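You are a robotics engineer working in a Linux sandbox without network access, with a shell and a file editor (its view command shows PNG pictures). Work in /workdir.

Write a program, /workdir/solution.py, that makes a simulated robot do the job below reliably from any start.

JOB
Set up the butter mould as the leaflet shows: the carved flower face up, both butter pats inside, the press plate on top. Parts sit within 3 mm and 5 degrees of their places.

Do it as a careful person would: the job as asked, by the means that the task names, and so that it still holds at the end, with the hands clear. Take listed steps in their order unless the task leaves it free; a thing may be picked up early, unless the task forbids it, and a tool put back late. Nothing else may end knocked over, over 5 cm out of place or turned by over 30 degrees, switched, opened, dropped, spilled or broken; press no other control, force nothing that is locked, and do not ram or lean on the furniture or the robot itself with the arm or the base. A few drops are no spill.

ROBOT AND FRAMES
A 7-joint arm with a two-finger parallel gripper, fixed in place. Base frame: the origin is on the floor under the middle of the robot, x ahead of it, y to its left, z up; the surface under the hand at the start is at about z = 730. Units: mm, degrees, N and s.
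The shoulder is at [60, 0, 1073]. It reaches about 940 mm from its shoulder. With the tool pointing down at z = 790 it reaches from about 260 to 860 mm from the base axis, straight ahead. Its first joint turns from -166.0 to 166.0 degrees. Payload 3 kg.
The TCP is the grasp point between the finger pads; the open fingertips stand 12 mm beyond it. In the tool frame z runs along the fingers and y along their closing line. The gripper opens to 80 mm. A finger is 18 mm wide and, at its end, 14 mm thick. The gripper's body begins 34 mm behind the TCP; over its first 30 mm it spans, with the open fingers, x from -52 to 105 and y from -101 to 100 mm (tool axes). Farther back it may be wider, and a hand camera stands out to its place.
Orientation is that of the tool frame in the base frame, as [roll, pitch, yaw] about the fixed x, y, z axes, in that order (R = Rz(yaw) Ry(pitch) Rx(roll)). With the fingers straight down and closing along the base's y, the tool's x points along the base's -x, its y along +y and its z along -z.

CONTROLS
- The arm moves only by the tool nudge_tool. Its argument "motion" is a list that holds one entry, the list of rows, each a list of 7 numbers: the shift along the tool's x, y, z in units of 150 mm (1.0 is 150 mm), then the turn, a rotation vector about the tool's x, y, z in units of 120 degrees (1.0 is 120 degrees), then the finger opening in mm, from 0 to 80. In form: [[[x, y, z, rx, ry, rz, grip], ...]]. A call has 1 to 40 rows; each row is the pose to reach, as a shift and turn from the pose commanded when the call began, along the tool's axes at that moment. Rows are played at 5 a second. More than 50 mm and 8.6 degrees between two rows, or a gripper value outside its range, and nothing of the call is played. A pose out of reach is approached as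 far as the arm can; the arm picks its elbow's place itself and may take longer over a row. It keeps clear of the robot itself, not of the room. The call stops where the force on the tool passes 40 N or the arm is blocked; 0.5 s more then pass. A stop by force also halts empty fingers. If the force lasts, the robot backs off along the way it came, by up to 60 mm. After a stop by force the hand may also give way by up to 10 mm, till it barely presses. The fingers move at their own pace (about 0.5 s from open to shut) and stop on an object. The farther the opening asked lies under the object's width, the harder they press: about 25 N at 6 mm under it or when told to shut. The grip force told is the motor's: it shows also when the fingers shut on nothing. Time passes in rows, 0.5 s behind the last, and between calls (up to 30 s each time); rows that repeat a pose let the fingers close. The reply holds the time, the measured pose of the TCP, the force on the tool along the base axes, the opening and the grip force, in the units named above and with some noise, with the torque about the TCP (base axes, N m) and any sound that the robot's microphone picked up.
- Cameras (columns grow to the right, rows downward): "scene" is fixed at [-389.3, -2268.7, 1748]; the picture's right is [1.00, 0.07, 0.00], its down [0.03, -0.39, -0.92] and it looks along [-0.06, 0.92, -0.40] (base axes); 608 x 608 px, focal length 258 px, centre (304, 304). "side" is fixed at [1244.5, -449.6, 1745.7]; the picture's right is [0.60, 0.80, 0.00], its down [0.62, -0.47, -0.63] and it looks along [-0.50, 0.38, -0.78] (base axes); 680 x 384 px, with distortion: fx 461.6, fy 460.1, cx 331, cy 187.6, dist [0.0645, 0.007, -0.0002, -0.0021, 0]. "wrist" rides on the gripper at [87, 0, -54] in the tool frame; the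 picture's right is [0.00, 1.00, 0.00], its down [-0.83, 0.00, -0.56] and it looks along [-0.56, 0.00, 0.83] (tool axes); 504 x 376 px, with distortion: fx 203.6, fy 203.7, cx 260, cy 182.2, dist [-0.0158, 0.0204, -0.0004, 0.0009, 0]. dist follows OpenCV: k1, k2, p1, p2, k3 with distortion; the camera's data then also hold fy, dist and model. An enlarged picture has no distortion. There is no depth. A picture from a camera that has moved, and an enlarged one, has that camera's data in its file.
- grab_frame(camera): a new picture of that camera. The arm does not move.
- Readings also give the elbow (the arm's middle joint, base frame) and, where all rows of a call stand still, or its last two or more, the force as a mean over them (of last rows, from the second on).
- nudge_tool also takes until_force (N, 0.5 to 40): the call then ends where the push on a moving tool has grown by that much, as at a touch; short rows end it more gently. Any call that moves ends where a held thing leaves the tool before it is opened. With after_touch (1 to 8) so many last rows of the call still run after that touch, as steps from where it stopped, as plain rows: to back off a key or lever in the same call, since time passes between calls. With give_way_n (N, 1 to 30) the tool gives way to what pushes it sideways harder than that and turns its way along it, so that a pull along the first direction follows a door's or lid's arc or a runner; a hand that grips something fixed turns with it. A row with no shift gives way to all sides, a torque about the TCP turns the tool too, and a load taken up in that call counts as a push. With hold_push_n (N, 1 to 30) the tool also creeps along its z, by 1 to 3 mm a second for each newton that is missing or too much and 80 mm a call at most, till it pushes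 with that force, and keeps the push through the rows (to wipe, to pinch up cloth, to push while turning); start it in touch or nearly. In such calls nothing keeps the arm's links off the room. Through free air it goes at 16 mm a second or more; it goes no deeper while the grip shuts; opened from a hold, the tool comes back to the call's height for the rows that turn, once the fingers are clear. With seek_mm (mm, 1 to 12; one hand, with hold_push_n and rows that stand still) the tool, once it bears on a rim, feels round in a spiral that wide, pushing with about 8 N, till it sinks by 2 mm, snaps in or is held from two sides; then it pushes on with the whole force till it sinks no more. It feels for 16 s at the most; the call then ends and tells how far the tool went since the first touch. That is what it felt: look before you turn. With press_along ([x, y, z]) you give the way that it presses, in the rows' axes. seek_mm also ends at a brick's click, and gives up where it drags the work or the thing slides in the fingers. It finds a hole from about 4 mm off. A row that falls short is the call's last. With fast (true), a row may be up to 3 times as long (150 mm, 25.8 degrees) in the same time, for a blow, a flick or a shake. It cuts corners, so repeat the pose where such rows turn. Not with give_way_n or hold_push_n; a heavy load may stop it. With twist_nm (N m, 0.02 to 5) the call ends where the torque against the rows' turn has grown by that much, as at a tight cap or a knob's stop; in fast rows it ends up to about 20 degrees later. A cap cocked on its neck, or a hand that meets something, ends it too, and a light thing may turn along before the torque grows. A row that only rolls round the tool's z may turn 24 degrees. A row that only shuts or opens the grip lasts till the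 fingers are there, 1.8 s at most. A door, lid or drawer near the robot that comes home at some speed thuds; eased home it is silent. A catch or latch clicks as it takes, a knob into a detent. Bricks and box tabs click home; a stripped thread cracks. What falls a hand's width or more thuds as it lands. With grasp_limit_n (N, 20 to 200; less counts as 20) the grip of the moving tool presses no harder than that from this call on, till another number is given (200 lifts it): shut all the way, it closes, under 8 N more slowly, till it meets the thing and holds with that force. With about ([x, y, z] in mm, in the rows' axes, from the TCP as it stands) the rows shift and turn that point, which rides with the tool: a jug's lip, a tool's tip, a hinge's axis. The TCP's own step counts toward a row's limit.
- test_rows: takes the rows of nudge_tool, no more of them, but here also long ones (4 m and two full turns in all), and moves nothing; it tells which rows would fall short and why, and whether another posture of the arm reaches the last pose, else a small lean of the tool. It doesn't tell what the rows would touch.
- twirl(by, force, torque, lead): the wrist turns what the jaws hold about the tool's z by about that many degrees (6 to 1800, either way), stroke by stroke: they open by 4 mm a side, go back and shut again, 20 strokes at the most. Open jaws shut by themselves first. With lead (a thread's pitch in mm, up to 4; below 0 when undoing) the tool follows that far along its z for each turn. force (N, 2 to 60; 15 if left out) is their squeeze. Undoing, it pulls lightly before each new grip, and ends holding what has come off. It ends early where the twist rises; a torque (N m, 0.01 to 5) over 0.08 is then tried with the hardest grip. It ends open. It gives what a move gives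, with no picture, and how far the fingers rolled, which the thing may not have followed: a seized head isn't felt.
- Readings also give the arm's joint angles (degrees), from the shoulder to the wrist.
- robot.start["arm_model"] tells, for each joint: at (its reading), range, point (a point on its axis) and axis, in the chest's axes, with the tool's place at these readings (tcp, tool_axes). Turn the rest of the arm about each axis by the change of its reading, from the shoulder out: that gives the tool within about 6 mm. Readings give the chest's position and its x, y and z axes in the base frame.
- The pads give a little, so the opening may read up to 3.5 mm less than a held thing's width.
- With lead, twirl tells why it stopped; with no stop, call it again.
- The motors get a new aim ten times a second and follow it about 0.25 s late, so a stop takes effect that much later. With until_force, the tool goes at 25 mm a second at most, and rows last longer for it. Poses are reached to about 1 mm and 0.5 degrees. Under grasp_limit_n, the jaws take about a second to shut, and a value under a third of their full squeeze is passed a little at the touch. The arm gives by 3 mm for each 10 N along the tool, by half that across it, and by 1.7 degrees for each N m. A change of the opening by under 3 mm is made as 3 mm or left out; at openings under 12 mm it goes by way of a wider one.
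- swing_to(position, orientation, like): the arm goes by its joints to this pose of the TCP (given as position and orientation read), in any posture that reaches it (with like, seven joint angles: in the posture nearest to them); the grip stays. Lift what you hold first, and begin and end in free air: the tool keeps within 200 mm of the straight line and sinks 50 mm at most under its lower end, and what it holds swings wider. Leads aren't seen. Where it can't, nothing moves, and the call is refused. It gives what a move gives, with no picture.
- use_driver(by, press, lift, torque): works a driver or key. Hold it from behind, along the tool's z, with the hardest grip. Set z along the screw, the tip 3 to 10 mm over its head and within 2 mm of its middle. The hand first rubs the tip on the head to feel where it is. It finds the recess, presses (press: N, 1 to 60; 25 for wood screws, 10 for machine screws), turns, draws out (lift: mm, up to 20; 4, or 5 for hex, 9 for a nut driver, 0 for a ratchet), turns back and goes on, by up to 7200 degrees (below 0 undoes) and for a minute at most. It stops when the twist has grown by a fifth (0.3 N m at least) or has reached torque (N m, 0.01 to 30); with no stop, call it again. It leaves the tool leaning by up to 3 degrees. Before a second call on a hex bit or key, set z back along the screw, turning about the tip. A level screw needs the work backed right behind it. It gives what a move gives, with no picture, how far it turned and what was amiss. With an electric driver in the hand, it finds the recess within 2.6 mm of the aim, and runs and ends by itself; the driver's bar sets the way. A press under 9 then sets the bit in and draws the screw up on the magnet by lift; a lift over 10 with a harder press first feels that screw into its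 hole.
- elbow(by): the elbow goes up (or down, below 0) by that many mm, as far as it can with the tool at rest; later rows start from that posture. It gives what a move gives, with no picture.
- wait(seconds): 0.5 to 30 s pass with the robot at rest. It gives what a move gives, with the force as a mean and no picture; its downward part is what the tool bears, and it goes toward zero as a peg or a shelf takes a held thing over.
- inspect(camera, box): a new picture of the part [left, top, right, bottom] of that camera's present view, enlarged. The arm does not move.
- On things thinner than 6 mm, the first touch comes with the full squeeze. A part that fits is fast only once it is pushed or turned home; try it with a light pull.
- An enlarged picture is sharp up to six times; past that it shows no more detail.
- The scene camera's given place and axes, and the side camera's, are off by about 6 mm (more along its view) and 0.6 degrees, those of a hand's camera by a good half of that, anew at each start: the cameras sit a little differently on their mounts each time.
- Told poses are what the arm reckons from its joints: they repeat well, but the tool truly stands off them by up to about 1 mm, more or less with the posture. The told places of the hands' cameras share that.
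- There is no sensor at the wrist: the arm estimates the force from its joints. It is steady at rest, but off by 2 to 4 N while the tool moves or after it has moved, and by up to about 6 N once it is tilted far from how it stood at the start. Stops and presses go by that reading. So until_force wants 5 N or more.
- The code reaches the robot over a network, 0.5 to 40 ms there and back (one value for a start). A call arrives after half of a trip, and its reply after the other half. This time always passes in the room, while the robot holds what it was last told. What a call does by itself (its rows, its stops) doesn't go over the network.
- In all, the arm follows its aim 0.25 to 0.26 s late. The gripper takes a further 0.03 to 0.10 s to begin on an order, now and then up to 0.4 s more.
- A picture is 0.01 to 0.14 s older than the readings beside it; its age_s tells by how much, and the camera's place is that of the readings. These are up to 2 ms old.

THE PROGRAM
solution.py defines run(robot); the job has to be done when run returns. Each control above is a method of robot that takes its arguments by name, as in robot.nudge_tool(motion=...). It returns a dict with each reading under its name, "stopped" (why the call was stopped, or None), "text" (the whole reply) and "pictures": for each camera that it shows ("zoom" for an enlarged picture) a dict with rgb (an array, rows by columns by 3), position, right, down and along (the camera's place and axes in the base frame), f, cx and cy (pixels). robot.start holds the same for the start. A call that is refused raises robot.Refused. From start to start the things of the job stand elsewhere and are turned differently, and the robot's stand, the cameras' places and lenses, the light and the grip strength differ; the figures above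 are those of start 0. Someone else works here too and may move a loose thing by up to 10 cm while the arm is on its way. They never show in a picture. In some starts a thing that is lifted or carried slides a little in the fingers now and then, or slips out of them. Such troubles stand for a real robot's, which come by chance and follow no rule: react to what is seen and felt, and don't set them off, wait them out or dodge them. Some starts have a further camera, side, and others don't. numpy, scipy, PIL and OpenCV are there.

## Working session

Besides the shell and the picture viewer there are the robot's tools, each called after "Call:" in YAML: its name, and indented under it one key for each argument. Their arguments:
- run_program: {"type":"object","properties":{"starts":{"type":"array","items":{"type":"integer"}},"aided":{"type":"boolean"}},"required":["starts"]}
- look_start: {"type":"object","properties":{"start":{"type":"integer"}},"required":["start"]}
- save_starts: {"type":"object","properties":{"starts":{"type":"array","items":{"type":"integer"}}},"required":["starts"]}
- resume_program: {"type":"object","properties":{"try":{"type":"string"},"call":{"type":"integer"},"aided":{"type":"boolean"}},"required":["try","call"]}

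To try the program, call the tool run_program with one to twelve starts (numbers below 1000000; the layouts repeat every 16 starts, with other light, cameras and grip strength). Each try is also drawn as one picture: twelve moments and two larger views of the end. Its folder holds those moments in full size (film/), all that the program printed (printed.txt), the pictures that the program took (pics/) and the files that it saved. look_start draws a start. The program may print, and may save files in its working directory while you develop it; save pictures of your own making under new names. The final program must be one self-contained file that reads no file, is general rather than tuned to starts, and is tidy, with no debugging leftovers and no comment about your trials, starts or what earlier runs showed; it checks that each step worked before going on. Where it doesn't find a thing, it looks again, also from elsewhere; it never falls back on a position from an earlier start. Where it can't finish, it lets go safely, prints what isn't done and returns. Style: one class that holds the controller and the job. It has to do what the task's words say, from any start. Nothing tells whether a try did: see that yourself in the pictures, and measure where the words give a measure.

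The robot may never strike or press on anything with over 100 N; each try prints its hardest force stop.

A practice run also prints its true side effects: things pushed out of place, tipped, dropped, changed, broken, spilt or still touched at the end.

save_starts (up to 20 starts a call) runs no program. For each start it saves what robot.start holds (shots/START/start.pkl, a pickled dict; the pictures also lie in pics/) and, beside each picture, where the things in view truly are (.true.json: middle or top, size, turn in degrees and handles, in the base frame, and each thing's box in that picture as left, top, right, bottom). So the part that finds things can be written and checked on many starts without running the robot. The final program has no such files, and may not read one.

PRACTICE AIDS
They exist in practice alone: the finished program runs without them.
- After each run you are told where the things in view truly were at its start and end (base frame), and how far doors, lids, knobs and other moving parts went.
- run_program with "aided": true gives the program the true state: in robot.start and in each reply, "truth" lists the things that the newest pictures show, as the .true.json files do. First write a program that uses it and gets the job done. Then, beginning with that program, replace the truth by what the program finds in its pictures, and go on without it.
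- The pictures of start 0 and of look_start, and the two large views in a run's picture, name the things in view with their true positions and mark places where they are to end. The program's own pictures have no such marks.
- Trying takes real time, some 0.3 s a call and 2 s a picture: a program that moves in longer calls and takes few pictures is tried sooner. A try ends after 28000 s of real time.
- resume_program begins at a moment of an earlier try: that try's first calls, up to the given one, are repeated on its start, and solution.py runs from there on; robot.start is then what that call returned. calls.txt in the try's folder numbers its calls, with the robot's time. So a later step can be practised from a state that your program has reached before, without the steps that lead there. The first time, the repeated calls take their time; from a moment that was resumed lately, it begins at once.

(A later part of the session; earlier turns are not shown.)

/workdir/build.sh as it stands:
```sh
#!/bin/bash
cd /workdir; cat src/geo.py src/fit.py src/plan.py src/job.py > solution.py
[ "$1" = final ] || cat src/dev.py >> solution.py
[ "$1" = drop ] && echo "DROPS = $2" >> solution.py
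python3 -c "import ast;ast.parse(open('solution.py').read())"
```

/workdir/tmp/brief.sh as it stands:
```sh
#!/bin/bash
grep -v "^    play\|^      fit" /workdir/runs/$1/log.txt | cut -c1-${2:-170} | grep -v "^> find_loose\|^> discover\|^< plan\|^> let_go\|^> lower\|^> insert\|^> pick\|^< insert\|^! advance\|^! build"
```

Call:
run_program:
  starts: [27,28,29,30]

```text
start 27: the program ran to its end; ended at 848 s after 494 calls; force stops 0; side effects: none; picture: runs/032_start27/film.png
truly, at the start (base frame, mm): carved flower plate middle [669.0, 515.0, 747.0], turned -55.0 degrees; grooved side board middle [313.0, 730.0, 780.0], turned -45.0 degrees; dark end board middle [196.0, 702.0, 775.0], turned -45.0 degrees; red clamp middle [581.0, 239.0, 761.0], turned 145.0 degrees; butter pat middle [537.0, 307.0, 761.0], turned -157.0 degrees; grooved side board middle [352.0, 769.0, 780.0], turned -45.0 degrees; dark end board middle [235.0, 663.0, 775.0], turned -45.0 degrees; red clamp middle [703.0, 213.0, 761.0], turned 172.0 degrees; butter pat middle [590.0, 375.0, 761.0], turned 121.0 degrees; knobbed press plate middle [781.0, 291.0, 766.0], turned -70.0 degrees; breakfast tray middle [555.0, 202.0, 580.0], turned -45.0 degrees
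truly, at the end (base frame, mm): carved flower plate middle [466.0, 524.0, 777.0], turned -45.0 degrees; grooved side board middle [443.0, 499.0, 798.0], turned -45.0 degrees; dark end board middle [425.0, 565.0, 803.0], turned -45.0 degrees; red clamp middle [526.0, 466.0, 826.0], turned 135.0 degrees; butter pat middle [486.0, 506.0, 805.0], turned 135.0 degrees; grooved side board middle [491.0, 548.0, 798.0], turned 135.0 degrees; dark end board middle [509.0, 482.0, 803.0], turned -45.0 degrees; red clamp middle [408.0, 583.0, 826.0], turned 135.0 degrees; butter pat middle [448.0, 542.0, 805.0], turned 136.0 degrees; knobbed press plate middle [468.0, 525.0, 853.0], turned -45.0 degrees; butter mould sole middle [467.0, 523.0, 758.0], turned -45.0 degrees; blue work board middle [474.0, 530.0, 743.0], turned -45.0 degrees; butter mould leaflet middle [682.0, 710.0, 863.0], turned -45.0 degrees
Setback: the press plate does not sit in its place.
The butter mould is set up.
views 155 cpu 133

start 28: the program ran to its end; ended at 872 s after 498 calls; force stops 0; side effects: none; picture: runs/032_start28/film.png
truly, at the start (base frame, mm): carved flower plate middle [735.0, -109.0, 747.0], turned -104.0 degrees; grooved side board middle [687.0, 345.0, 780.0], turned -90.0 degrees; dark end board middle [585.0, 408.0, 775.0], turned -90.0 degrees; red clamp middle [477.0, -129.0, 756.0], turned 148.0 degrees; butter pat middle [570.0, -130.0, 761.0], turned -90.0 degrees; grooved side board middle [743.0, 345.0, 780.0], turned -90.0 degrees; dark end board middle [585.0, 352.0, 775.0], turned -90.0 degrees; red clamp middle [552.0, -290.0, 756.0], turned -106.0 degrees; butter pat middle [655.0, -130.0, 761.0], turned -90.0 degrees; knobbed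 press plate middle [789.0, -282.0, 767.0], turned -115.0 degrees
truly, at the end (base frame, mm): carved flower plate middle [650.0, 90.0, 777.0], turned -90.0 degrees; grooved side board middle [684.0, 90.0, 798.0], turned 90.0 degrees; dark end board middle [649.0, 30.0, 803.0], turned -90.0 degrees; red clamp middle [650.0, 172.0, 826.0], turned 91.0 degrees; butter pat middle [649.0, 62.0, 805.0], turned -90.0 degrees; grooved side board middle [615.0, 89.0, 798.0], turned -90.0 degrees; dark end board middle [649.0, 149.0, 803.0], turned -90.0 degrees; red clamp middle [650.0, 6.0, 826.0], turned -90.0 degrees; butter pat middle [651.0, 116.0, 805.0], turned -90.0 degrees; knobbed press plate middle [651.0, 89.0, 853.0], turned -90.0 degrees; butter mould sole middle [650.0, 90.0, 758.0], turned -90.0 degrees; blue work board middle [660.0, 90.0, 743.0], turned -90.0 degrees; butter mould leaflet middle [938.0, 60.0, 863.0], turned -90.0 degrees
Setback: the clamp slipped out of the fingers.
Setback: the butter pat does not sit in its place.
The butter mould is set up.
views 160 cpu 159

start 29: the program ran to its end; ended at 919 s after 534 calls; force stops 0; side effects: none; picture: runs/032_start29/film.png
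truly, at the start (base frame, mm): carved flower plate middle [667.0, -92.0, 747.0], turned 160.0 degrees; grooved side board middle [687.0, 345.0, 780.0], turned -90.0 degrees; dark end board middle [585.0, 408.0, 775.0], turned -90.0 degrees; red clamp middle [508.0, -104.0, 756.0], turned 178.0 degrees; butter pat middle [570.0, -130.0, 761.0], turned -90.0 degrees; grooved side board middle [743.0, 345.0, 780.0], turned -90.0 degrees; dark end board middle [585.0, 352.0, 775.0], turned -90.0 degrees; red clamp middle [609.0, -284.0, 761.0], turned -113.0 degrees; butter pat middle [665.0, -206.0, 761.0], turned -167.0 degrees; knobbed press plate middle [813.0, -289.0, 765.0], turned 167.0 degrees
truly, at the end (base frame, mm): carved flower plate middle [650.0, 91.0, 777.0], turned -90.0 degrees; grooved side board middle [684.0, 90.0, 798.0], turned 90.0 degrees; dark end board middle [649.0, 149.0, 803.0], turned -90.0 degrees; red clamp middle [650.0, 173.0, 826.0], turned -90.0 degrees; butter pat middle [650.0, 63.0, 805.0], turned -90.0 degrees; grooved side board middle [616.0, 90.0, 798.0], turned -90.0 degrees; dark end board middle [650.0, 30.0, 803.0], turned -90.0 degrees; red clamp middle [650.0, 6.0, 826.0], turned -90.0 degrees; butter pat middle [650.0, 116.0, 805.0], turned -90.0 degrees; knobbed press plate middle [651.0, 90.0, 853.0], turned -90.0 degrees; butter mould sole middle [650.0, 90.0, 758.0], turned -90.0 degrees; blue work board middle [660.0, 90.0, 743.0], turned -90.0 degrees; butter mould leaflet middle [936.0, 76.0, 863.0], turned -90.0 degrees
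Setback: the butter pat is no longer where it was.
Setback: the butter pat does not sit in its place.
Setback: the butter pat does not sit in its place.
The butter mould is set up.
views 174 cpu 157

start 30: the program ran to its end; ended at 981 s after 556 calls; force stops 0; side effects: none; picture: runs/032_start30/film.png
truly, at the start (base frame, mm): carved flower plate middle [511.0, 657.0, 747.0], turned 138.0 degrees; grooved side board middle [242.0, 800.0, 780.0], turned -45.0 degrees; dark end board middle [125.0, 773.0, 775.0], turned -45.0 degrees; red clamp middle [573.0, 346.0, 766.0], turned -45.0 degrees; butter pat middle [466.0, 351.0, 761.0], turned 144.0 degrees; grooved side board middle [281.0, 840.0, 780.0], turned -45.0 degrees; dark end board middle [165.0, 733.0, 775.0], turned -45.0 degrees; red clamp middle [608.0, 311.0, 766.0], turned -45.0 degrees; butter pat middle [535.0, 465.0, 761.0], turned -70.0 degrees; knobbed press plate middle [764.0, 431.0, 767.0], turned -159.0 degrees
truly, at the end (base frame, mm): carved flower plate middle [396.0, 594.0, 777.0], turned 135.0 degrees; grooved side board middle [420.0, 618.0, 798.0], turned 135.0 degrees; dark end board middle [353.0, 636.0, 803.0], turned -45.0 degrees; red clamp middle [454.0, 536.0, 826.0], turned -45.0 degrees; grooved side board middle [371.0, 570.0, 798.0], turned -45.0 degrees; dark end board middle [437.0, 552.0, 803.0], turned -45.0 degrees; red clamp middle [336.0, 653.0, 826.0], turned -46.0 degrees; knobbed press plate middle [396.0, 594.0, 853.0], turned -45.0 degrees; butter mould sole middle [396.0, 594.0, 758.0], turned -45.0 degrees; blue work board middle [403.0, 601.0, 743.0], turned -45.0 degrees; butter mould leaflet middle [604.0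, 771.0, 863.0], turned -45.0 degrees
Setback: the side board slipped out of the fingers.
Setback: the butter pat does not sit in its place.
Setback: the butter pat slipped out of the fingers.
The butter mould is set up.
views 174 cpu 171
```

```bash
cd /workdir && for s in 27 28 29 30; do echo == $s; bash tmp/brief.sh 032_start$s 150 | grep -n "misfit\|^!\|slide\|advance" | grep -v "misfit side\|misfit flower\|misfit clamp\|misfit end" | tail -32; done
```

```text
== 27
22:> advance flower t=87 call=58 cpu=81
26:> slide flower t=87 call=58 cpu=82
27:< slide True [159.27 109.18  -0.32   0.21  -0.1  167.26]
28:> advance flower t=135 call=68 cpu=83
38:> advance side t=185 call=102 cpu=86
48:> advance side t=249 call=138 cpu=90
59:> advance end t=327 call=179 cpu=94
74:> advance end t=396 call=222 cpu=99
90:> advance clamp t=461 call=263 cpu=103
102:> advance clamp t=541 call=303 cpu=108
115:> advance pat t=621 call=343 cpu=113
124:< misfit pat [1.55 0.29]
129:> advance pat t=669 call=375 cpu=120
138:< misfit pat [1.43 0.26]
139:< misfit pat [0.2  0.53]
144:> advance press t=715 call=407 cpu=124
153:< misfit press [2.16 0.83]
156:! check_placed: RuntimeError('the press plate does not sit in its place')
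159:< misfit press [2.46 1.17]
173:> advance press t=794 call=458 cpu=129
182:< misfit press [1.86 1.06]
== 28
22:> advance flower t=88 call=59 cpu=84
32:> advance side t=166 call=92 cpu=87
42:> advance side t=228 call=127 cpu=91
53:> advance end t=296 call=164 cpu=94
68:> advance end t=363 call=205 cpu=99
84:> advance clamp t=432 call=249 cpu=104
96:> advance clamp t=513 call=288 cpu=109
97:! pick: RuntimeError('the clamp slipped out of the fingers')
116:> advance clamp t=565 call=319 cpu=136
129:> advance pat t=662 call=356 cpu=140
138:< misfit pat [2.56 1.34]
143:! check_placed: RuntimeError('the butter pat does not sit in its place')
146:< misfit pat [2.53 1.79]
162:> advance pat t=728 call=400 cpu=149
163:< misfit pat [2.53 1.79]
164:> slide pat  t=728 call=400 cpu=149
165:< slide True [26.11  0.   44.   -0.32  0.02 90.08]
168:< misfit pat [0.96 0.97]
173:> advance pat t=759 call=423 cpu=151
182:< misfit pat [0.61 2.09]
183:< misfit pat [1.04 0.86]
188:> advance press t=809 call=459 cpu=155
197:< misfit press [1.54 0.67]
== 29
22:> advance flower t=87 call=59 cpu=85
32:> advance side t=169 call=93 cpu=88
42:> advance side t=230 call=127 cpu=92
53:> advance end t=296 call=164 cpu=95
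68:> advance end t=363 call=205 cpu=100
84:> advance clamp t=431 call=248 cpu=105
96:> advance clamp t=513 call=287 cpu=110
109:> advance pat t=597 call=328 cpu=115
110:! pick: RuntimeError('the butter pat is no longer where it was')
130:> advance pat t=646 call=360 cpu=135
139:< misfit pat [2.87 0.55]
144:! check_placed: RuntimeError('the butter pat does not sit in its place')
147:< misfit pat [2.93 0.81]
163:> advance pat t=723 call=404 cpu=143
164:< misfit pat [2.93 0.81]
165:> slide pat  t=723 call=404 cpu=143
166:< slide True [ 25.72   0.12  86.    -0.31 179.79   0.  ]
169:< misfit pat [0.38 0.7 ]
174:> advance pat t=753 call=426 cpu=145
183:< misfit pat [2.54 2.08]
184:< misfit pat [0.33 0.67]
189:! check_placed: RuntimeError('the butter pat does not sit in its place')
192:< misfit pat [2.75 3.27]
193:< misfit pat [0.29 0.61]
209:> advance pat t=820 call=472 cpu=151
210:< misfit pat [2.75 3.27]
211:> slide pat  t=820 call=472 cpu=151
212:< slide True [-26.93  -0.17  44.    -0.06  -0.19  -0.06]
215:< misfit pat [0.58 0.94]
216:< misfit pat [0.38 0.77]
221:> advance press t=850 call=494 cpu=153
230:< misfit press [1.07 0.9 ]
== 30
22:> advance flower t=87 call=58 cpu=86
26:> slide flower t=87 call=58 cpu=87
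27:< slide True [199.43 121.81   0.9   -0.04  -0.46 156.87]
28:> advance flower t=139 call=69 cpu=89
38:> advance side t=191 call=103 cpu=92
40:! insert: RuntimeError('the side board slipped out of the fingers')
55:> advance side t=244 call=136 cpu=99
65:> advance side t=322 call=174 cpu=104
76:> advance end t=404 call=218 cpu=110
91:> advance end t=471 call=260 cpu=116
107:> advance clamp t=538 call=302 cpu=120
119:> advance clamp t=618 call=342 cpu=125
132:> advance pat t=699 call=383 cpu=129
141:< misfit pat [8.   0.55]
146:! check_placed: RuntimeError('the butter pat does not sit in its place')
149:< misfit pat [8.02 0.58]
165:> advance pat t=767 call=430 cpu=138
166:< misfit pat [8.02 0.58]
167:> slide pat  t=767 call=430 cpu=138
168:< slide True [24.75  0.17 44.   -0.01  0.29 89.59]
171:< misfit pat [1.48 0.96]
176:> advance pat t=798 call=453 cpu=140
178:! insert: RuntimeError('the butter pat slipped out of the fingers')
183:< misfit pat [1.38 1.97]
199:> advance pat t=852 call=487 cpu=163
208:< misfit pat [1.64 2.71]
209:< misfit pat [1.33 0.48]
214:> advance press t=913 call=517 cpu=167
223:< misfit press [1.1 1.1]
```

View /workdir/runs/032_start30/film.png

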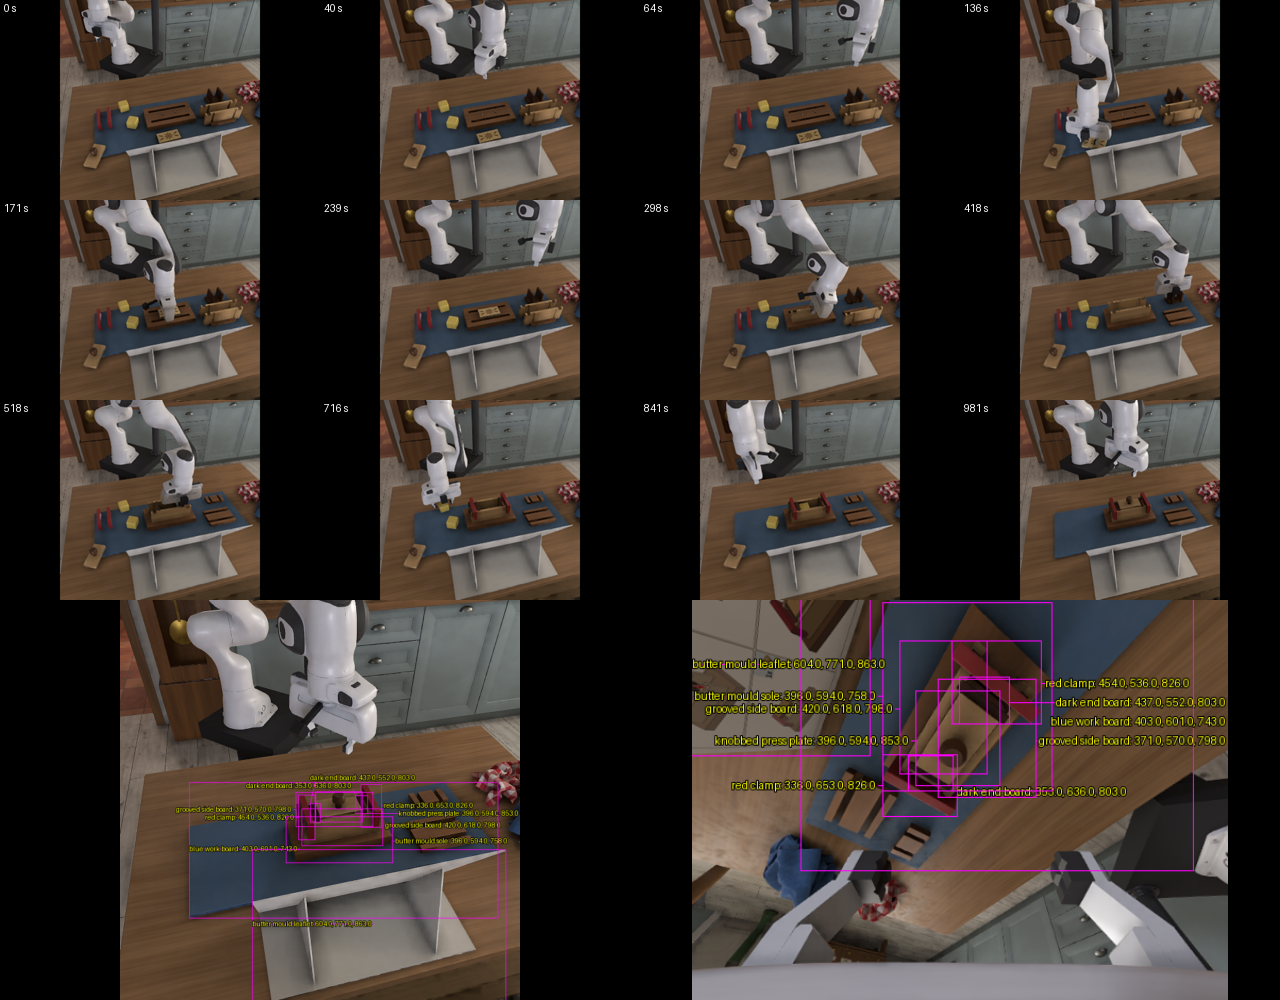

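```bash
cd /workdir && for s in 27 28 29 30; do echo == $s; grep -v "^      fit" runs/032_start$s/log.txt | awk '/> advance end/{p=1} /> advance clamp/{p=0} p' | grep "see_work\|lower\|misfit" | cut -c1-130 | sed 's/grip.*//' ; done | head -90
```

```text
== 27
< see_work seat [59.64  0.2  30.    0.   -0.   -0.44] 
< see_work seat [59.65  0.2  30.    0.   -0.   -0.44] 
< see_work seat [59.68  0.3  30.    0.   -0.   -0.46] 
< see_work seat [59.37  0.18 30.    0.    0.   -0.44] 
> lower  0  t=370 call=199 cpu=96
< see_work seat [59.37  0.13 30.    0.    0.   -0.42] 
< see_work seat [59.34  0.15 30.    0.    0.   -0.42] 
< see_work seat [59.42  0.13 30.   -0.   -0.   -0.2 ] 
< lower True [60.42  0.99 29.79 -0.43 -0.08 -0.23]
< misfit end [1.01 0.45]
< misfit side [0.11 0.37]
< misfit side [0.57 0.62]
< see_work seat [-59.23   0.01  30.     0.     0.    -0.01] 
< see_work seat [-59.24   0.05  30.     0.     0.    -0.04] 
< see_work seat [-59.18   0.02  30.    -0.     0.     0.11] 
< see_work seat [-59.7    0.16  30.     0.    -0.     0.26] 
> lower  1  t=435 call=240 cpu=100
< see_work seat [-59.56   0.23  30.     0.     0.     0.24] 
< see_work seat [-59.59   0.14  30.     0.     0.     0.47] 
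< see_work seat [-59.41   0.44  30.    -0.    -0.    -0.22] 
< lower True [-58.3    0.71  28.94   0.54   0.08   0.02]
< misfit end [0.91 0.25]
< misfit end [1.25 0.45]
< misfit side [0.17 0.18]
< misfit side [0.86 0.94]
== 28
< see_work seat [59.55  0.06 30.    0.   -0.   -0.53] 
< see_work seat [59.62  0.06 30.    0.   -0.   -0.63] 
< see_work seat [59.68  0.13 30.    0.   -0.   -0.7 ] 
< see_work seat [59.36 -0.03 30.   -0.   -0.   -0.65] 
> lower  0  t=336 call=182 cpu=96
< see_work seat [59.28 -0.07 30.    0.   -0.   -0.63] 
< see_work seat [59.49 -0.02 30.    0.   -0.   -0.28] 
< see_work seat [59.28 -0.19 30.   -0.   -0.   -0.43] 
< lower True [59.63  1.01 30.02 -0.89  0.26 -0.43]
< misfit end [1.11 0.98]
< misfit side [0.41 0.34]
< misfit side [0.35 0.42]
< see_work seat [-59.37  -0.1   30.    -0.    -0.    -0.24] 
< see_work seat [-59.3   -0.16  30.    -0.    -0.    -0.17] 
< see_work seat [-59.3   -0.05  30.     0.    -0.    -0.06] 
< see_work seat [-59.58  -0.03  30.     0.     0.     0.3 ] 
> lower  1  t=403 call=223 cpu=101
< see_work seat [-59.42   0.04  30.    -0.    -0.    -0.02] 
< see_work seat [-59.16   0.22  30.    -0.    -0.    -0.32] 
< see_work seat [-59.39  -0.32  30.    -0.    -0.    -0.29] 
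< lower True [-59.25   1.78  28.91  -0.03  -0.     0.14]
< misfit end [1.34 0.98]
< misfit end [0.76 0.72]
< misfit side [0.38 0.24]
< misfit side [0.44 0.43]
== 29
< see_work seat [59.26 -0.1  30.   -0.    0.   -0.41] 
< see_work seat [59.22  0.1  30.   -0.    0.   -0.28] 
< see_work seat [59.25  0.12 30.   -0.    0.   -0.46] 
< see_work seat [59.26  0.23 30.   -0.    0.   -0.32] 
> lower  0  t=337 call=182 cpu=97
< see_work seat [59.23  0.16 30.   -0.    0.   -0.41] 
< see_work seat [59.3   0.16 30.   -0.    0.   -0.39] 
< see_work seat [59.15  0.05 30.    0.   -0.   -0.29] 
< lower True [58.87 -0.67 29.11 -0.45 -0.06 -0.34]
< misfit end [1.83 0.4 ]
< misfit side [0.74 0.83]
< misfit side [0.3  0.24]
< see_work seat [-59.54   0.23  30.     0.     0.     0.29] 
< see_work seat [-59.54   0.23  30.     0.    -0.     0.23] 
< see_work seat [-59.54   0.26  30.     0.    -0.     0.28] 
< see_work seat [-59.46   0.12  30.     0.     0.     0.1 ] 
> lower  1  t=403 call=223 cpu=102
< see_work seat [-59.4    0.15  30.     0.     0.     0.09] 
< see_work seat [-59.13   0.4   30.    -0.    -0.    -0.46] 
< see_work seat [-59.48  -0.73  30.    -0.    -0.    -0.47] 
< lower True [-58.83   1.6   29.94   1.81   0.06  -0.32]
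< misfit end [1.91 0.6 ]
< misfit end [1.26 0.5 ]
< misfit side [0.57 0.66]
< misfit side [0.46 0.22]
== 30
< see_work seat [59.62  0.   30.    0.    0.   -0.65] 
< see_work seat [59.69 -0.04 30.    0.    0.   -0.56] 
< see_work seat [59.7  -0.02 30.    0.    0.   -0.76] 
< see_work seat [59.39  0.17 30.   -0.    0.   -0.77] 
> lower  0  t=444 call=236 cpu=113
< see_work seat [59.46  0.14 30.    0.    0.   -0.76] 
< see_work seat [59.45  0.13 30.    0.    0.   -0.63] 
< see_work seat [59.19 -0.4  30.    0.   -0.   -0.64] 
< lower True [59.96  0.42 28.97 -0.69 -0.22 -0.43]
< misfit end [0.86 1.75]
< misfit side [0.2  0.24]
```

```bash
cd /workdir && ./build.sh drop "dict(end=1, side=1, clamp=1)"
```

```text
(no output)
```

Call:
run_program:
  starts: [18,19,31,32]

```text
start 18: the program ran to its end; ended at 1488 s after 744 calls; force stops 1, the hardest at 40 N; side effects: none; picture: runs/033_start18/film.png
truly, at the start (base frame, mm): carved flower plate middle [747.0, -197.0, 747.0], turned -19.0 degrees; grooved side board middle [687.0, 295.0, 780.0], turned -90.0 degrees; dark end board middle [585.0, 358.0, 775.0], turned -90.0 degrees; red clamp middle [600.0, -260.0, 766.0], turned -90.0 degrees; butter pat middle [527.0, -194.0, 761.0], turned 51.0 degrees; grooved side board middle [743.0, 295.0, 780.0], turned -90.0 degrees; dark end board middle [585.0, 302.0, 775.0], turned -90.0 degrees; red clamp middle [549.0, -352.0, 761.0], turned -10.0 degrees; butter pat middle [617.0, -164.0, 761.0], turned 17.0 degrees; knobbed press plate middle [730.0, -290.0, 767.0], turned 0.0 degrees; breakfast tray middle [485.0, -250.0, 580.0], turned -90.0 degrees; butter mould sole middle [650.0, 40.0, 758.0], turned -90.0 degrees
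truly, at the end (base frame, mm): carved flower plate middle [650.0, 41.0, 777.0], turned -90.0 degrees; grooved side board middle [684.0, 41.0, 798.0], turned 90.0 degrees; dark end board middle [649.0, 99.0, 803.0], turned -90.0 degrees; red clamp middle [631.0, -75.0, 796.0], turned -90.0 degrees; butter pat middle [581.0, -274.0, 761.0], turned 49.0 degrees; grooved side board middle [616.0, 41.0, 798.0], turned -90.0 degrees; dark end board middle [650.0, -19.0, 803.0], turned -90.0 degrees; red clamp middle [649.0, -42.0, 826.0], turned 89.0 degrees; butter pat middle [370.0, 369.0, 751.0], turned -45.0 degrees; knobbed press plate middle [730.0, -290.0, 767.0], turned 0.0 degrees; butter mould sole middle [650.0, 40.0, 758.0], turned -90.0 degrees; blue work board middle [660.0, 40.0, 743.0], turned -90.0 degrees
Setback: the arm was stopped: stopped in row 1: the force on the tool passed its limit at 40 N (the readings are from after the stop); the commanded pose is now the measured one.
Setback: the side board was dropped for practice.
Setback: the end board was dropped for practice.
Setback: the clamp was dropped for practice.
Setback: the butter pat is no longer where it was.
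Setback: the clamp can't be taken as it lies.
Setback: the clamp can't be taken as it lies.
Setback: the clamp can't be taken as it lies.
Setback: the clamp can't be taken as it lies.
Setback: the clamp can't be taken as it lies.
Setback: the clamp can't be taken as it lies.
Setback: the clamp can't be taken as it lies.
Setback: the clamp can't be taken as it lies.
Setback: the clamp can't be taken as it lies.
Setback: the clamp can't be taken as it lies.
Setback: the clamp can't be taken as it lies.
Not done: clamp, butter pat, press plate
views 235 cpu 523

start 19: the program ran to its end; ended at 1765 s after 939 calls; force stops 0; side effects: none; picture: runs/033_start19/film.png
truly, at the start (base frame, mm): carved flower plate middle [682.0, 435.0, 747.0], turned -45.0 degrees; grooved side board middle [313.0, 730.0, 780.0], turned -45.0 degrees; dark end board middle [196.0, 702.0, 775.0], turned -45.0 degrees; red clamp middle [588.0, 320.0, 766.0], turned 40.0 degrees; butter pat middle [498.0, 266.0, 751.0], turned -145.0 degrees; grooved side board middle [352.0, 769.0, 780.0], turned -45.0 degrees; dark end board middle [235.0, 663.0, 775.0], turned -45.0 degrees; red clamp middle [679.0, 240.0, 766.0], turned -45.0 degrees; butter pat middle [626.0, 371.0, 761.0], turned -45.0 degrees; knobbed press plate middle [817.0, 378.0, 767.0], turned -49.0 degrees; breakfast tray middle [555.0, 202.0, 580.0], turned -45.0 degrees
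truly, at the end (base frame, mm): grooved side board middle [490.0, 548.0, 798.0], turned 135.0 degrees; dark end board middle [424.0, 565.0, 803.0], turned 135.0 degrees; red clamp middle [524.0, 465.0, 826.0], turned 135.0 degrees; butter pat middle [445.0, 542.0, 805.0], turned -45.0 degrees; grooved side board middle [441.0, 499.0, 798.0], turned -45.0 degrees; dark end board middle [508.0, 481.0, 803.0], turned -45.0 degrees; red clamp middle [407.0, 582.0, 826.0], turned -45.0 degrees; butter pat middle [484.0, 505.0, 805.0], turned -45.0 degrees; knobbed press plate middle [466.0, 525.0, 853.0], turned -45.0 degrees; butter mould sole middle [466.0, 523.0, 758.0], turned -45.0 degrees; blue work board middle [474.0, 530.0, 743.0], turned -45.0 degrees; butter mould leaflet middle [651.0, 713.0, 863.0], turned -44.0 degrees
Setback: the fingers missed the flower plate.
Setback: the flower plate is no longer where it was.
Setback: the side board was dropped for practice.
Setback: the end board was dropped for practice.
Setback: the clamp was dropped for practice.
Setback: the press plate does not sit in its place.
The butter mould is set up.
views 280 cpu 399

start 31: the program ran to its end; ended at 1167 s after 635 calls; force stops 0; side effects: none; picture: runs/033_start31/film.png
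truly, at the start (base frame, mm): carved flower plate middle [782.0, -38.0, 747.0], turned 107.0 degrees; grooved side board middle [687.0, 395.0, 780.0], turned -90.0 degrees; dark end board middle [585.0, 458.0, 775.0], turned -90.0 degrees; red clamp middle [493.0, -164.0, 756.0], turned 161.0 degrees; butter pat middle [542.0, -59.0, 761.0], turned 81.0 degrees; grooved side board middle [743.0, 395.0, 780.0], turned -90.0 degrees; dark end board middle [585.0, 402.0, 775.0], turned -90.0 degrees; red clamp middle [624.0, -233.0, 766.0], turned -99.0 degrees; butter pat middle [655.0, -80.0, 761.0], turned -90.0 degrees; knobbed press plate middle [750.0, -224.0, 767.0], turned 55.0 degrees; butter mould sole middle [650.0, 140.0, 758.0], turned -90.0 degrees; blue work board middle [660.0, 140.0, 743.0], turned -90.0 degrees; butter mould leaflet middle [935.0, 120.0, 863.0], turned -90.0 degrees
truly, at the end (base frame, mm): carved flower plate middle [650.0, 141.0, 777.0], turned 90.0 degrees; grooved side board middle [684.0, 141.0, 798.0], turned 90.0 degrees; dark end board middle [650.0, 201.0, 802.0], turned -90.0 degrees; red clamp middle [650.0, 58.0, 826.0], turned 91.0 degrees; butter pat middle [650.0, 115.0, 805.0], turned 90.0 degrees; grooved side board middle [616.0, 141.0, 798.0], turned -90.0 degrees; dark end board middle [649.0, 82.0, 803.0], turned -90.0 degrees; red clamp middle [650.0, 225.0, 826.0], turned -90.0 degrees; butter pat middle [651.0, 167.0, 805.0], turned -90.0 degrees; knobbed press plate middle [651.0, 142.0, 853.0], turned 91.0 degrees; butter mould sole middle [650.0, 140.0, 758.0], turned -90.0 degrees; blue work board middle [660.0, 140.0, 743.0], turned -90.0 degrees; butter mould leaflet middle [935.0, 120.0, 863.0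], turned -90.0 degrees
Setback: the side board was dropped for practice.
Setback: the end board was dropped for practice.
Setback: the clamp was dropped for practice.
Setback: the butter pat does not sit in its place.
The butter mould is set up.
views 189 cpu 258

start 32: the program ran to its end; ended at 1580 s after 804 calls; force stops 0; side effects: none; picture: runs/033_start32/film.png
truly, at the start (base frame, mm): carved flower plate middle [855.0, -140.0, 747.0], turned 170.0 degrees; grooved side board middle [787.0, 295.0, 780.0], turned -90.0 degrees; dark end board middle [685.0, 358.0, 775.0], turned -90.0 degrees; red clamp middle [591.0, -194.0, 756.0], turned 22.0 degrees; butter pat middle [663.0, -246.0, 761.0], turned -107.0 degrees; grooved side board middle [843.0, 295.0, 780.0], turned -90.0 degrees; dark end board middle [685.0, 302.0, 775.0], turned -90.0 degrees; red clamp middle [669.0, -343.0, 761.0], turned -132.0 degrees; butter pat middle [750.0, -144.0, 761.0], turned -141.0 degrees; knobbed press plate middle [824.0, -301.0, 767.0], turned -14.0 degrees
truly, at the end (base frame, mm): carved flower plate middle [750.0, 40.0, 777.0], turned -90.0 degrees; grooved side board middle [784.0, 41.0, 798.0], turned 90.0 degrees; dark end board middle [749.0, -19.0, 803.0], turned -90.0 degrees; red clamp middle [749.0, 124.0, 826.0], turned -90.0 degrees; butter pat middle [751.0, 14.0, 805.0], turned -90.0 degrees; grooved side board middle [715.0, 41.0, 798.0], turned -90.0 degrees; dark end board middle [749.0, 100.0, 803.0], turned -90.0 degrees; red clamp middle [750.0, -42.0, 826.0], turned -90.0 degrees; butter pat middle [748.0, 66.0, 805.0], turned -90.0 degrees; knobbed press plate middle [749.0, 42.0, 853.0], turned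 90.0 degrees; butter mould sole middle [750.0, 40.0, 758.0], turned -90.0 degrees; blue work board middle [760.0, 40.0, 743.0], turned -90.0 degrees; butter mould leaflet middle [1034.0, 20.0, 863.0], turned -90.0 degrees
truly, parts that move: pink tartlet box right side turns from 90 (shut) to 0 (open) degrees: 0 at the start, 0 to 0 on the way, 0 at the end
Setback: the side board was dropped for practice.
Setback: the end board was dropped for practice.
Setback: the fingers missed the end board.
Setback: a side board is out of place.
Setback: the clamp was dropped for practice.
Setback: the butter pat does not sit in its place.
The butter mould is set up.
views 238 cpu 428
```

```bash
cd /workdir && grep -n "stopped in row" runs/033_start18/log.txt | head -3 | cut -c1-260; n=$(grep -n "stopped in row" runs/033_start18/log.txt | head -1 | cut -d: -f1); sed -n "$((n-22)),$((n+12))p" runs/033_start18/log.txt | cut -c1-230
```

```text
139:    play 4 [226.8   63.65  13.66] err [ 0.07 -0.35  0.29] gap=53.7 g=18.9 F=[1.0, 0.4, -0.4] str=603 J=[-10, 50, -7, 93, 8, 37, -2] stopped in row 1: the force on the tool passed its limit at 
140:! pick: RuntimeError('the arm was stopped: stopped in row 1: the force on the tool passed its limit at 40 N (the readings are from after the stop); the commanded pose is now the measured one')
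141:! advance: RuntimeError('the arm was stopped: stopped in row 1: the force on the tool passed its limit at 40 N (the readings are from after the stop); the commanded pose is now the measured one')
      fit#64 leaflet v 1..19 [115.33 183.65  -8.02 -29.69   1.39  -1.59] d [-5.08  2.3   2.88  0.06  1.67 -1.15] s=0.71 e=0.56 n=748
< first_survey 
   side [-255.28   37.48    2.53    0.16   -0.03   -0.21] seat=None racked=True
   side [-255.18   93.71    2.63    0.33   -0.2    -0.33] seat=None racked=True
   end [-262.33  -64.88    2.12    0.18    0.09    0.21] seat=None racked=True
   end [-318.32  -64.6     1.99    0.26    0.15    0.06] seat=None racked=True
   pat [ 234.09 -123.37   -0.79    0.23    0.13  -39.21] seat=None racked=False
   pat [203.79 -33.    -0.37   0.2    0.2  -73.23] seat=None racked=False
   clamp [ 300.13  -50.49   -0.52   -0.07    0.4  -179.8 ] seat=None racked=False
   clamp [ 389.84 -100.66   -6.27    6.91    4.55   80.  ] seat=None racked=False
   flower [236.91  96.66   0.17   0.25  -0.14  70.92] seat=None racked=False
   press [329.83  79.68   0.01   0.23  -0.18  90.09] seat=None racked=False
> advance flower t=88 call=60 cpu=79
< plan cost=4.04 grip=[-35.   0.  14.   0.   0.   0.] w=54 open=78.0 rel=66 target=[  0.   0.  30.  -0.  -0. 180.]
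> pick flower   t=88 call=60 cpu=80
    play 15 [225.85  63.59  95.56] err [-0.51 -0.16  0.48] gap=79.9 g=0.1 F=[1.1, 1.8, -0.7] str=593 J=[-9, 40, -8, 96, 7, 44, -1] 
    play 5 u [226.24  63.7   69.16] err [-0.64 -0.54 -0.12] gap=79.9 g=0.1 F=[-0.6, -0.6, 1.6] str=595 J=[-9, 43, -7, 96, 7, 42, -1] 
      fit#65 flower v [20] [237.38  95.8    0.86   0.41  -0.27  70.95] d [-0.66 -0.72  0.7   0.05 -0.18  0.04] s=0.99 e=0.08 n=127
      fit#66 flower v [20] [237.79  97.01   0.17   0.25  -0.12  70.98] d [ 1.3   0.01  0.01 -0.   -0.    0.03] s=0.98 e=0.22 n=110
< plan cost=4.04 grip=[-35.   0.  14.   0.   0.   0.] w=54 open=78.0 rel=66 target=[  0.   0.  30.  -0.  -0. 180.]
    play 4 [226.24  63.7   69.26] err [-0.45 -0.38 -0.18] gap=79.9 g=0.1 F=[-0.6, -0.5, 1.5] str=595 J=[-9, 43, -7, 96, 7, 42, -1] 
    play 11 u [226.7   63.75  13.76] err [ 0.01 -0.32  0.27] gap=79.9 g=0.1 F=[-1.7, 1.1, -0.4] str=603 J=[-10, 50, -7, 93, 8, 37, -2] 
    play 4 [226.8   63.65  13.66] err [ 0.07 -0.35  0.29] gap=53.7 g=18.9 F=[1.0, 0.4, -0.4] str=603 J=[-10, 50, -7, 93, 8, 37, -2] stopped in row 1: the force on the tool passed its limit at 
! pick: RuntimeError('the arm was stopped: stopped in row 1: the force on the tool passed its limit at 40 N (the readings are from after the stop); the commanded pose is now the measured one')
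! advance: RuntimeError('the arm was stopped: stopped in row 1: the force on the tool passed its limit at 40 N (the readings are from after the stop); the commanded pose is now the measured one')
! build: RuntimeError('the arm was stopped: stopped in row 1: the force on the tool passed its limit at 40 N (the readings are from after the stop); the commanded pose is now the measured one')
> free_hand t=129 call=66 cpu=80
    play 4 [226.8   63.55  13.66] err [ 0.09 -0.03 -0.  ] gap=61.6 g=0.0 F=[0.4, 0.1, -0.5] str=603 J=[-10, 50, -7, 93, 8, 37, -2] 
    play 15 [226.9   62.89 160.76] err [ 0.07 -0.02 -0.4 ] gap=61.6 g=0.2 F=[0.2, 1.1, -0.9] str=593 J=[-9, 34, -8, 96, 6, 50, 0] 
> build  t=134 call=68 cpu=80
> survey  t=134 call=68 cpu=80
    play 9 [-26.52 -36.9  291.7 ] err [-0.03  0.35 -0.54] gap=79.4 g=0.0 F=[-1.2, 1.0, 1.3] str=499 J=[15, 4, -8, 119, 1, 57, 73] 
    play 1 [-27.02 -36.8  291.1 ] err [0.38 0.64 0.06] gap=79.4 g=0.0 F=[-0.8, 0.8, 1.7] str=499 J=[15, 4, -8, 120, 1, 57, 73] 
    play 12 [  9.33 -53.51 291.4 ] err [-0.2  -0.13 -0.34] gap=79.4 g=0.0 F=[-0.3, 0.5, 0.7] str=479 J=[11, 1, -8, 124, 0, 55, -16] 
    play 1 [  9.23 -53.51 291.3 ] err [-0.23 -0.04 -0.24] gap=79.4 g=0.0 F=[-0.4, 0.5, 0.8] str=479 J=[11, 1, -8, 124, 0, 55, -16] 
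```

```bash
cd /workdir && bash tmp/brief.sh 033_start18 150 | awk '/advance clamp/{p=1} p' | head -90
```

```text
> advance clamp t=649 call=378 cpu=195
< pick gap=15.7 at [ 599.49 -260.87  739.67   -0.     -0.     90.23]
! insert: RuntimeError('the clamp was dropped for practice')
> build  t=675 call=390 cpu=197
> survey  t=675 call=390 cpu=197
< find_loose clamp [116.13 -19.28  29.26   0.24  -0.76  -0.38] mid [630.98 -75.96 795.6 ] s=0.97 c=1.00 e=0.28 n=728
< misfit end [1.18 0.95]
< misfit end [1.31 0.45]
< misfit side [0.88 1.19]
< misfit side [0.26 0.19]
< survey 
   side [  0.  34.  20.   0.  -0. 180.] seat=0 racked=False
   end [-59.5   0.   30.   -0.    0.    0. ] seat=1 racked=False
   pat [ 234.57 -123.2    -1.13   -0.03    0.2   -38.42] seat=None racked=False
   pat [205.01 -32.9   -0.98  -0.1    0.19 -73.01] seat=None racked=False
   clamp [ 390.3  -101.02   -6.78    6.67    4.78   79.96] seat=None racked=False
   flower [ 0.  0. 30. -0.  0.  0.] seat=0 racked=False
   press [330.52  79.22  -1.36   0.18   0.12  90.15] seat=None racked=False
   side [  0. -34.  20.  -0.   0.   0.] seat=1 racked=False
   end [59.5  0.  30.  -0.   0.   0. ] seat=0 racked=False
   clamp [115.21 -19.56  29.99   0.03   0.19  -0.36] seat=None racked=False
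> advance clamp t=688 call=402 cpu=219
< pick gap=15.7 at [ 549.79 -349.06  731.14    7.76   -1.36   -9.57]
< see_work seat [83.8   0.13 60.   -0.   -0.   -0.24] grip [  0.57  -0.54  47.72  -5.55  -5.85 -89.94]
< see_work seat [83.82  0.11 60.   -0.   -0.   -0.25] grip [  0.45  -1.49  47.02  -3.9   -4.47 -89.95]
< see_work seat [83.84  0.16 60.   -0.    0.   -0.19] grip [  0.78  -1.5   46.89  -3.72  -4.55 -89.87]
< see_work seat [84.13 -0.03 60.    0.    0.    0.11] grip [  0.68  -1.56  46.74  -3.83  -4.83 -89.9 ]
< lower True [ 83.98   0.06  62.33  -0.5    0.34 179.81]
> check_placed clamp 0 t=779 call=431 cpu=223
> check_mould t=779 call=431 cpu=223
< misfit clamp [1.51 0.85]
< misfit end [0.93 1.78]
< misfit end [1.   1.05]
> advance clamp t=791 call=443 cpu=225
> make_way clamp t=791 call=443 cpu=226
> carry_aside clamp  t=791 call=443 cpu=226
< carry_aside False
> slide clamp t=791 call=443 cpu=230
< slide False [115.12 -19.47  30.94  -0.06   0.03  -0.29]
> carry_aside pat  t=791 call=443 cpu=230
< pick gap=47.5 at [ 616.84 -164.87  739.67   -0.      0.   -163.09]
> set_down   t=814 call=450 cpu=233
< carry_aside True
> advance clamp t=836 call=461 cpu=234
> make_way clamp t=836 call=461 cpu=235
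> carry_aside clamp  t=836 call=461 cpu=235
< carry_aside False
> slide clamp t=836 call=461 cpu=239
< slide False [115.12 -19.47  30.94  -0.06   0.03  -0.29]
> carry_aside pat  t=836 call=461 cpu=239
! pick: RuntimeError('the butter pat is no longer where it was')
! carry_aside: RuntimeError('the butter pat is no longer where it was')
! make_way: RuntimeError('the butter pat is no longer where it was')
> free_hand t=847 call=464 cpu=240
> build  t=851 call=466 cpu=240
> survey  t=851 call=466 cpu=240
< find_loose pat [313.69 -68.85   1.9    0.31   2.12 -40.73] mid [ 581.38 -274.64  762.39] s=1.00 c=1.00 e=0.32 n=261
< misfit clamp [1.15 0.86]
< misfit end [1.13 1.21]
< misfit end [0.97 1.15]
< survey 
   side [  0.  34.  20.   0.  -0. 180.] seat=0 racked=False
   end [-59.5   0.   30.    0.    0.   -0. ] seat=1 racked=False
   pat [-328.8  -279.82   -8.79   -0.12   -0.06 -134.97] seat=None racked=False
   clamp [ 84.   0.  60.   0.  -0. 180.] seat=0 racked=False
   flower [ 0.  0. 30.  0.  0. -0.] seat=0 racked=False
   press [330.53  79.42  -0.06  -0.     0.11  90.13] seat=None racked=False
   side [  0. -34.  20.   0.   0.  -0.] seat=1 racked=False
   end [59.5  0.  30.   0.   0.  -0. ] seat=0 racked=False
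   clamp [115.16 -20.6   30.    -0.08   0.07  -0.21] seat=None racked=False
   pat [315.14 -69.17   0.16  -0.1    0.04 -41.05] seat=None racked=False
> advance clamp t=882 call=490 cpu=254
> make_way clamp t=882 call=490 cpu=255
> carry_aside clamp  t=882 call=490 cpu=255
< carry_aside False
> slide clamp t=882 call=490 cpu=259
< slide False [115.16 -20.6   30.    -0.08   0.07  -0.21]
! make_way: RuntimeError("the clamp can't be taken as it lies")
> build  t=882 call=490 cpu=259
> survey  t=882 call=490 cpu=259
< find_loose clamp [115.6  -19.63  30.14  -0.27   0.13  -0.29] mid [630.76 -75.74 795.79] s=0.91 c=1.00 e=0.41 n=984
< misfit clamp [0.92 1.21]
< misfit end [1.25 0.63]
< misfit end [1.83 1.25]
< survey 
   side [  0.  34.  20.  -0.   0. 180.] seat=0 racked=False
   end [-59.5  -0.   30.    0.   -0.   -0. ] seat=1 racked=False
   pat [-328.87 -279.66   -8.59   -0.2    -0.02 -134.99] seat=None racked=False
   clamp [ 84.  -0.  60.  -0.   0. 180.] seat=0 racked=False
   flower [ 0.  0. 30.  0. -0. -0.] seat=0 racked=False
```

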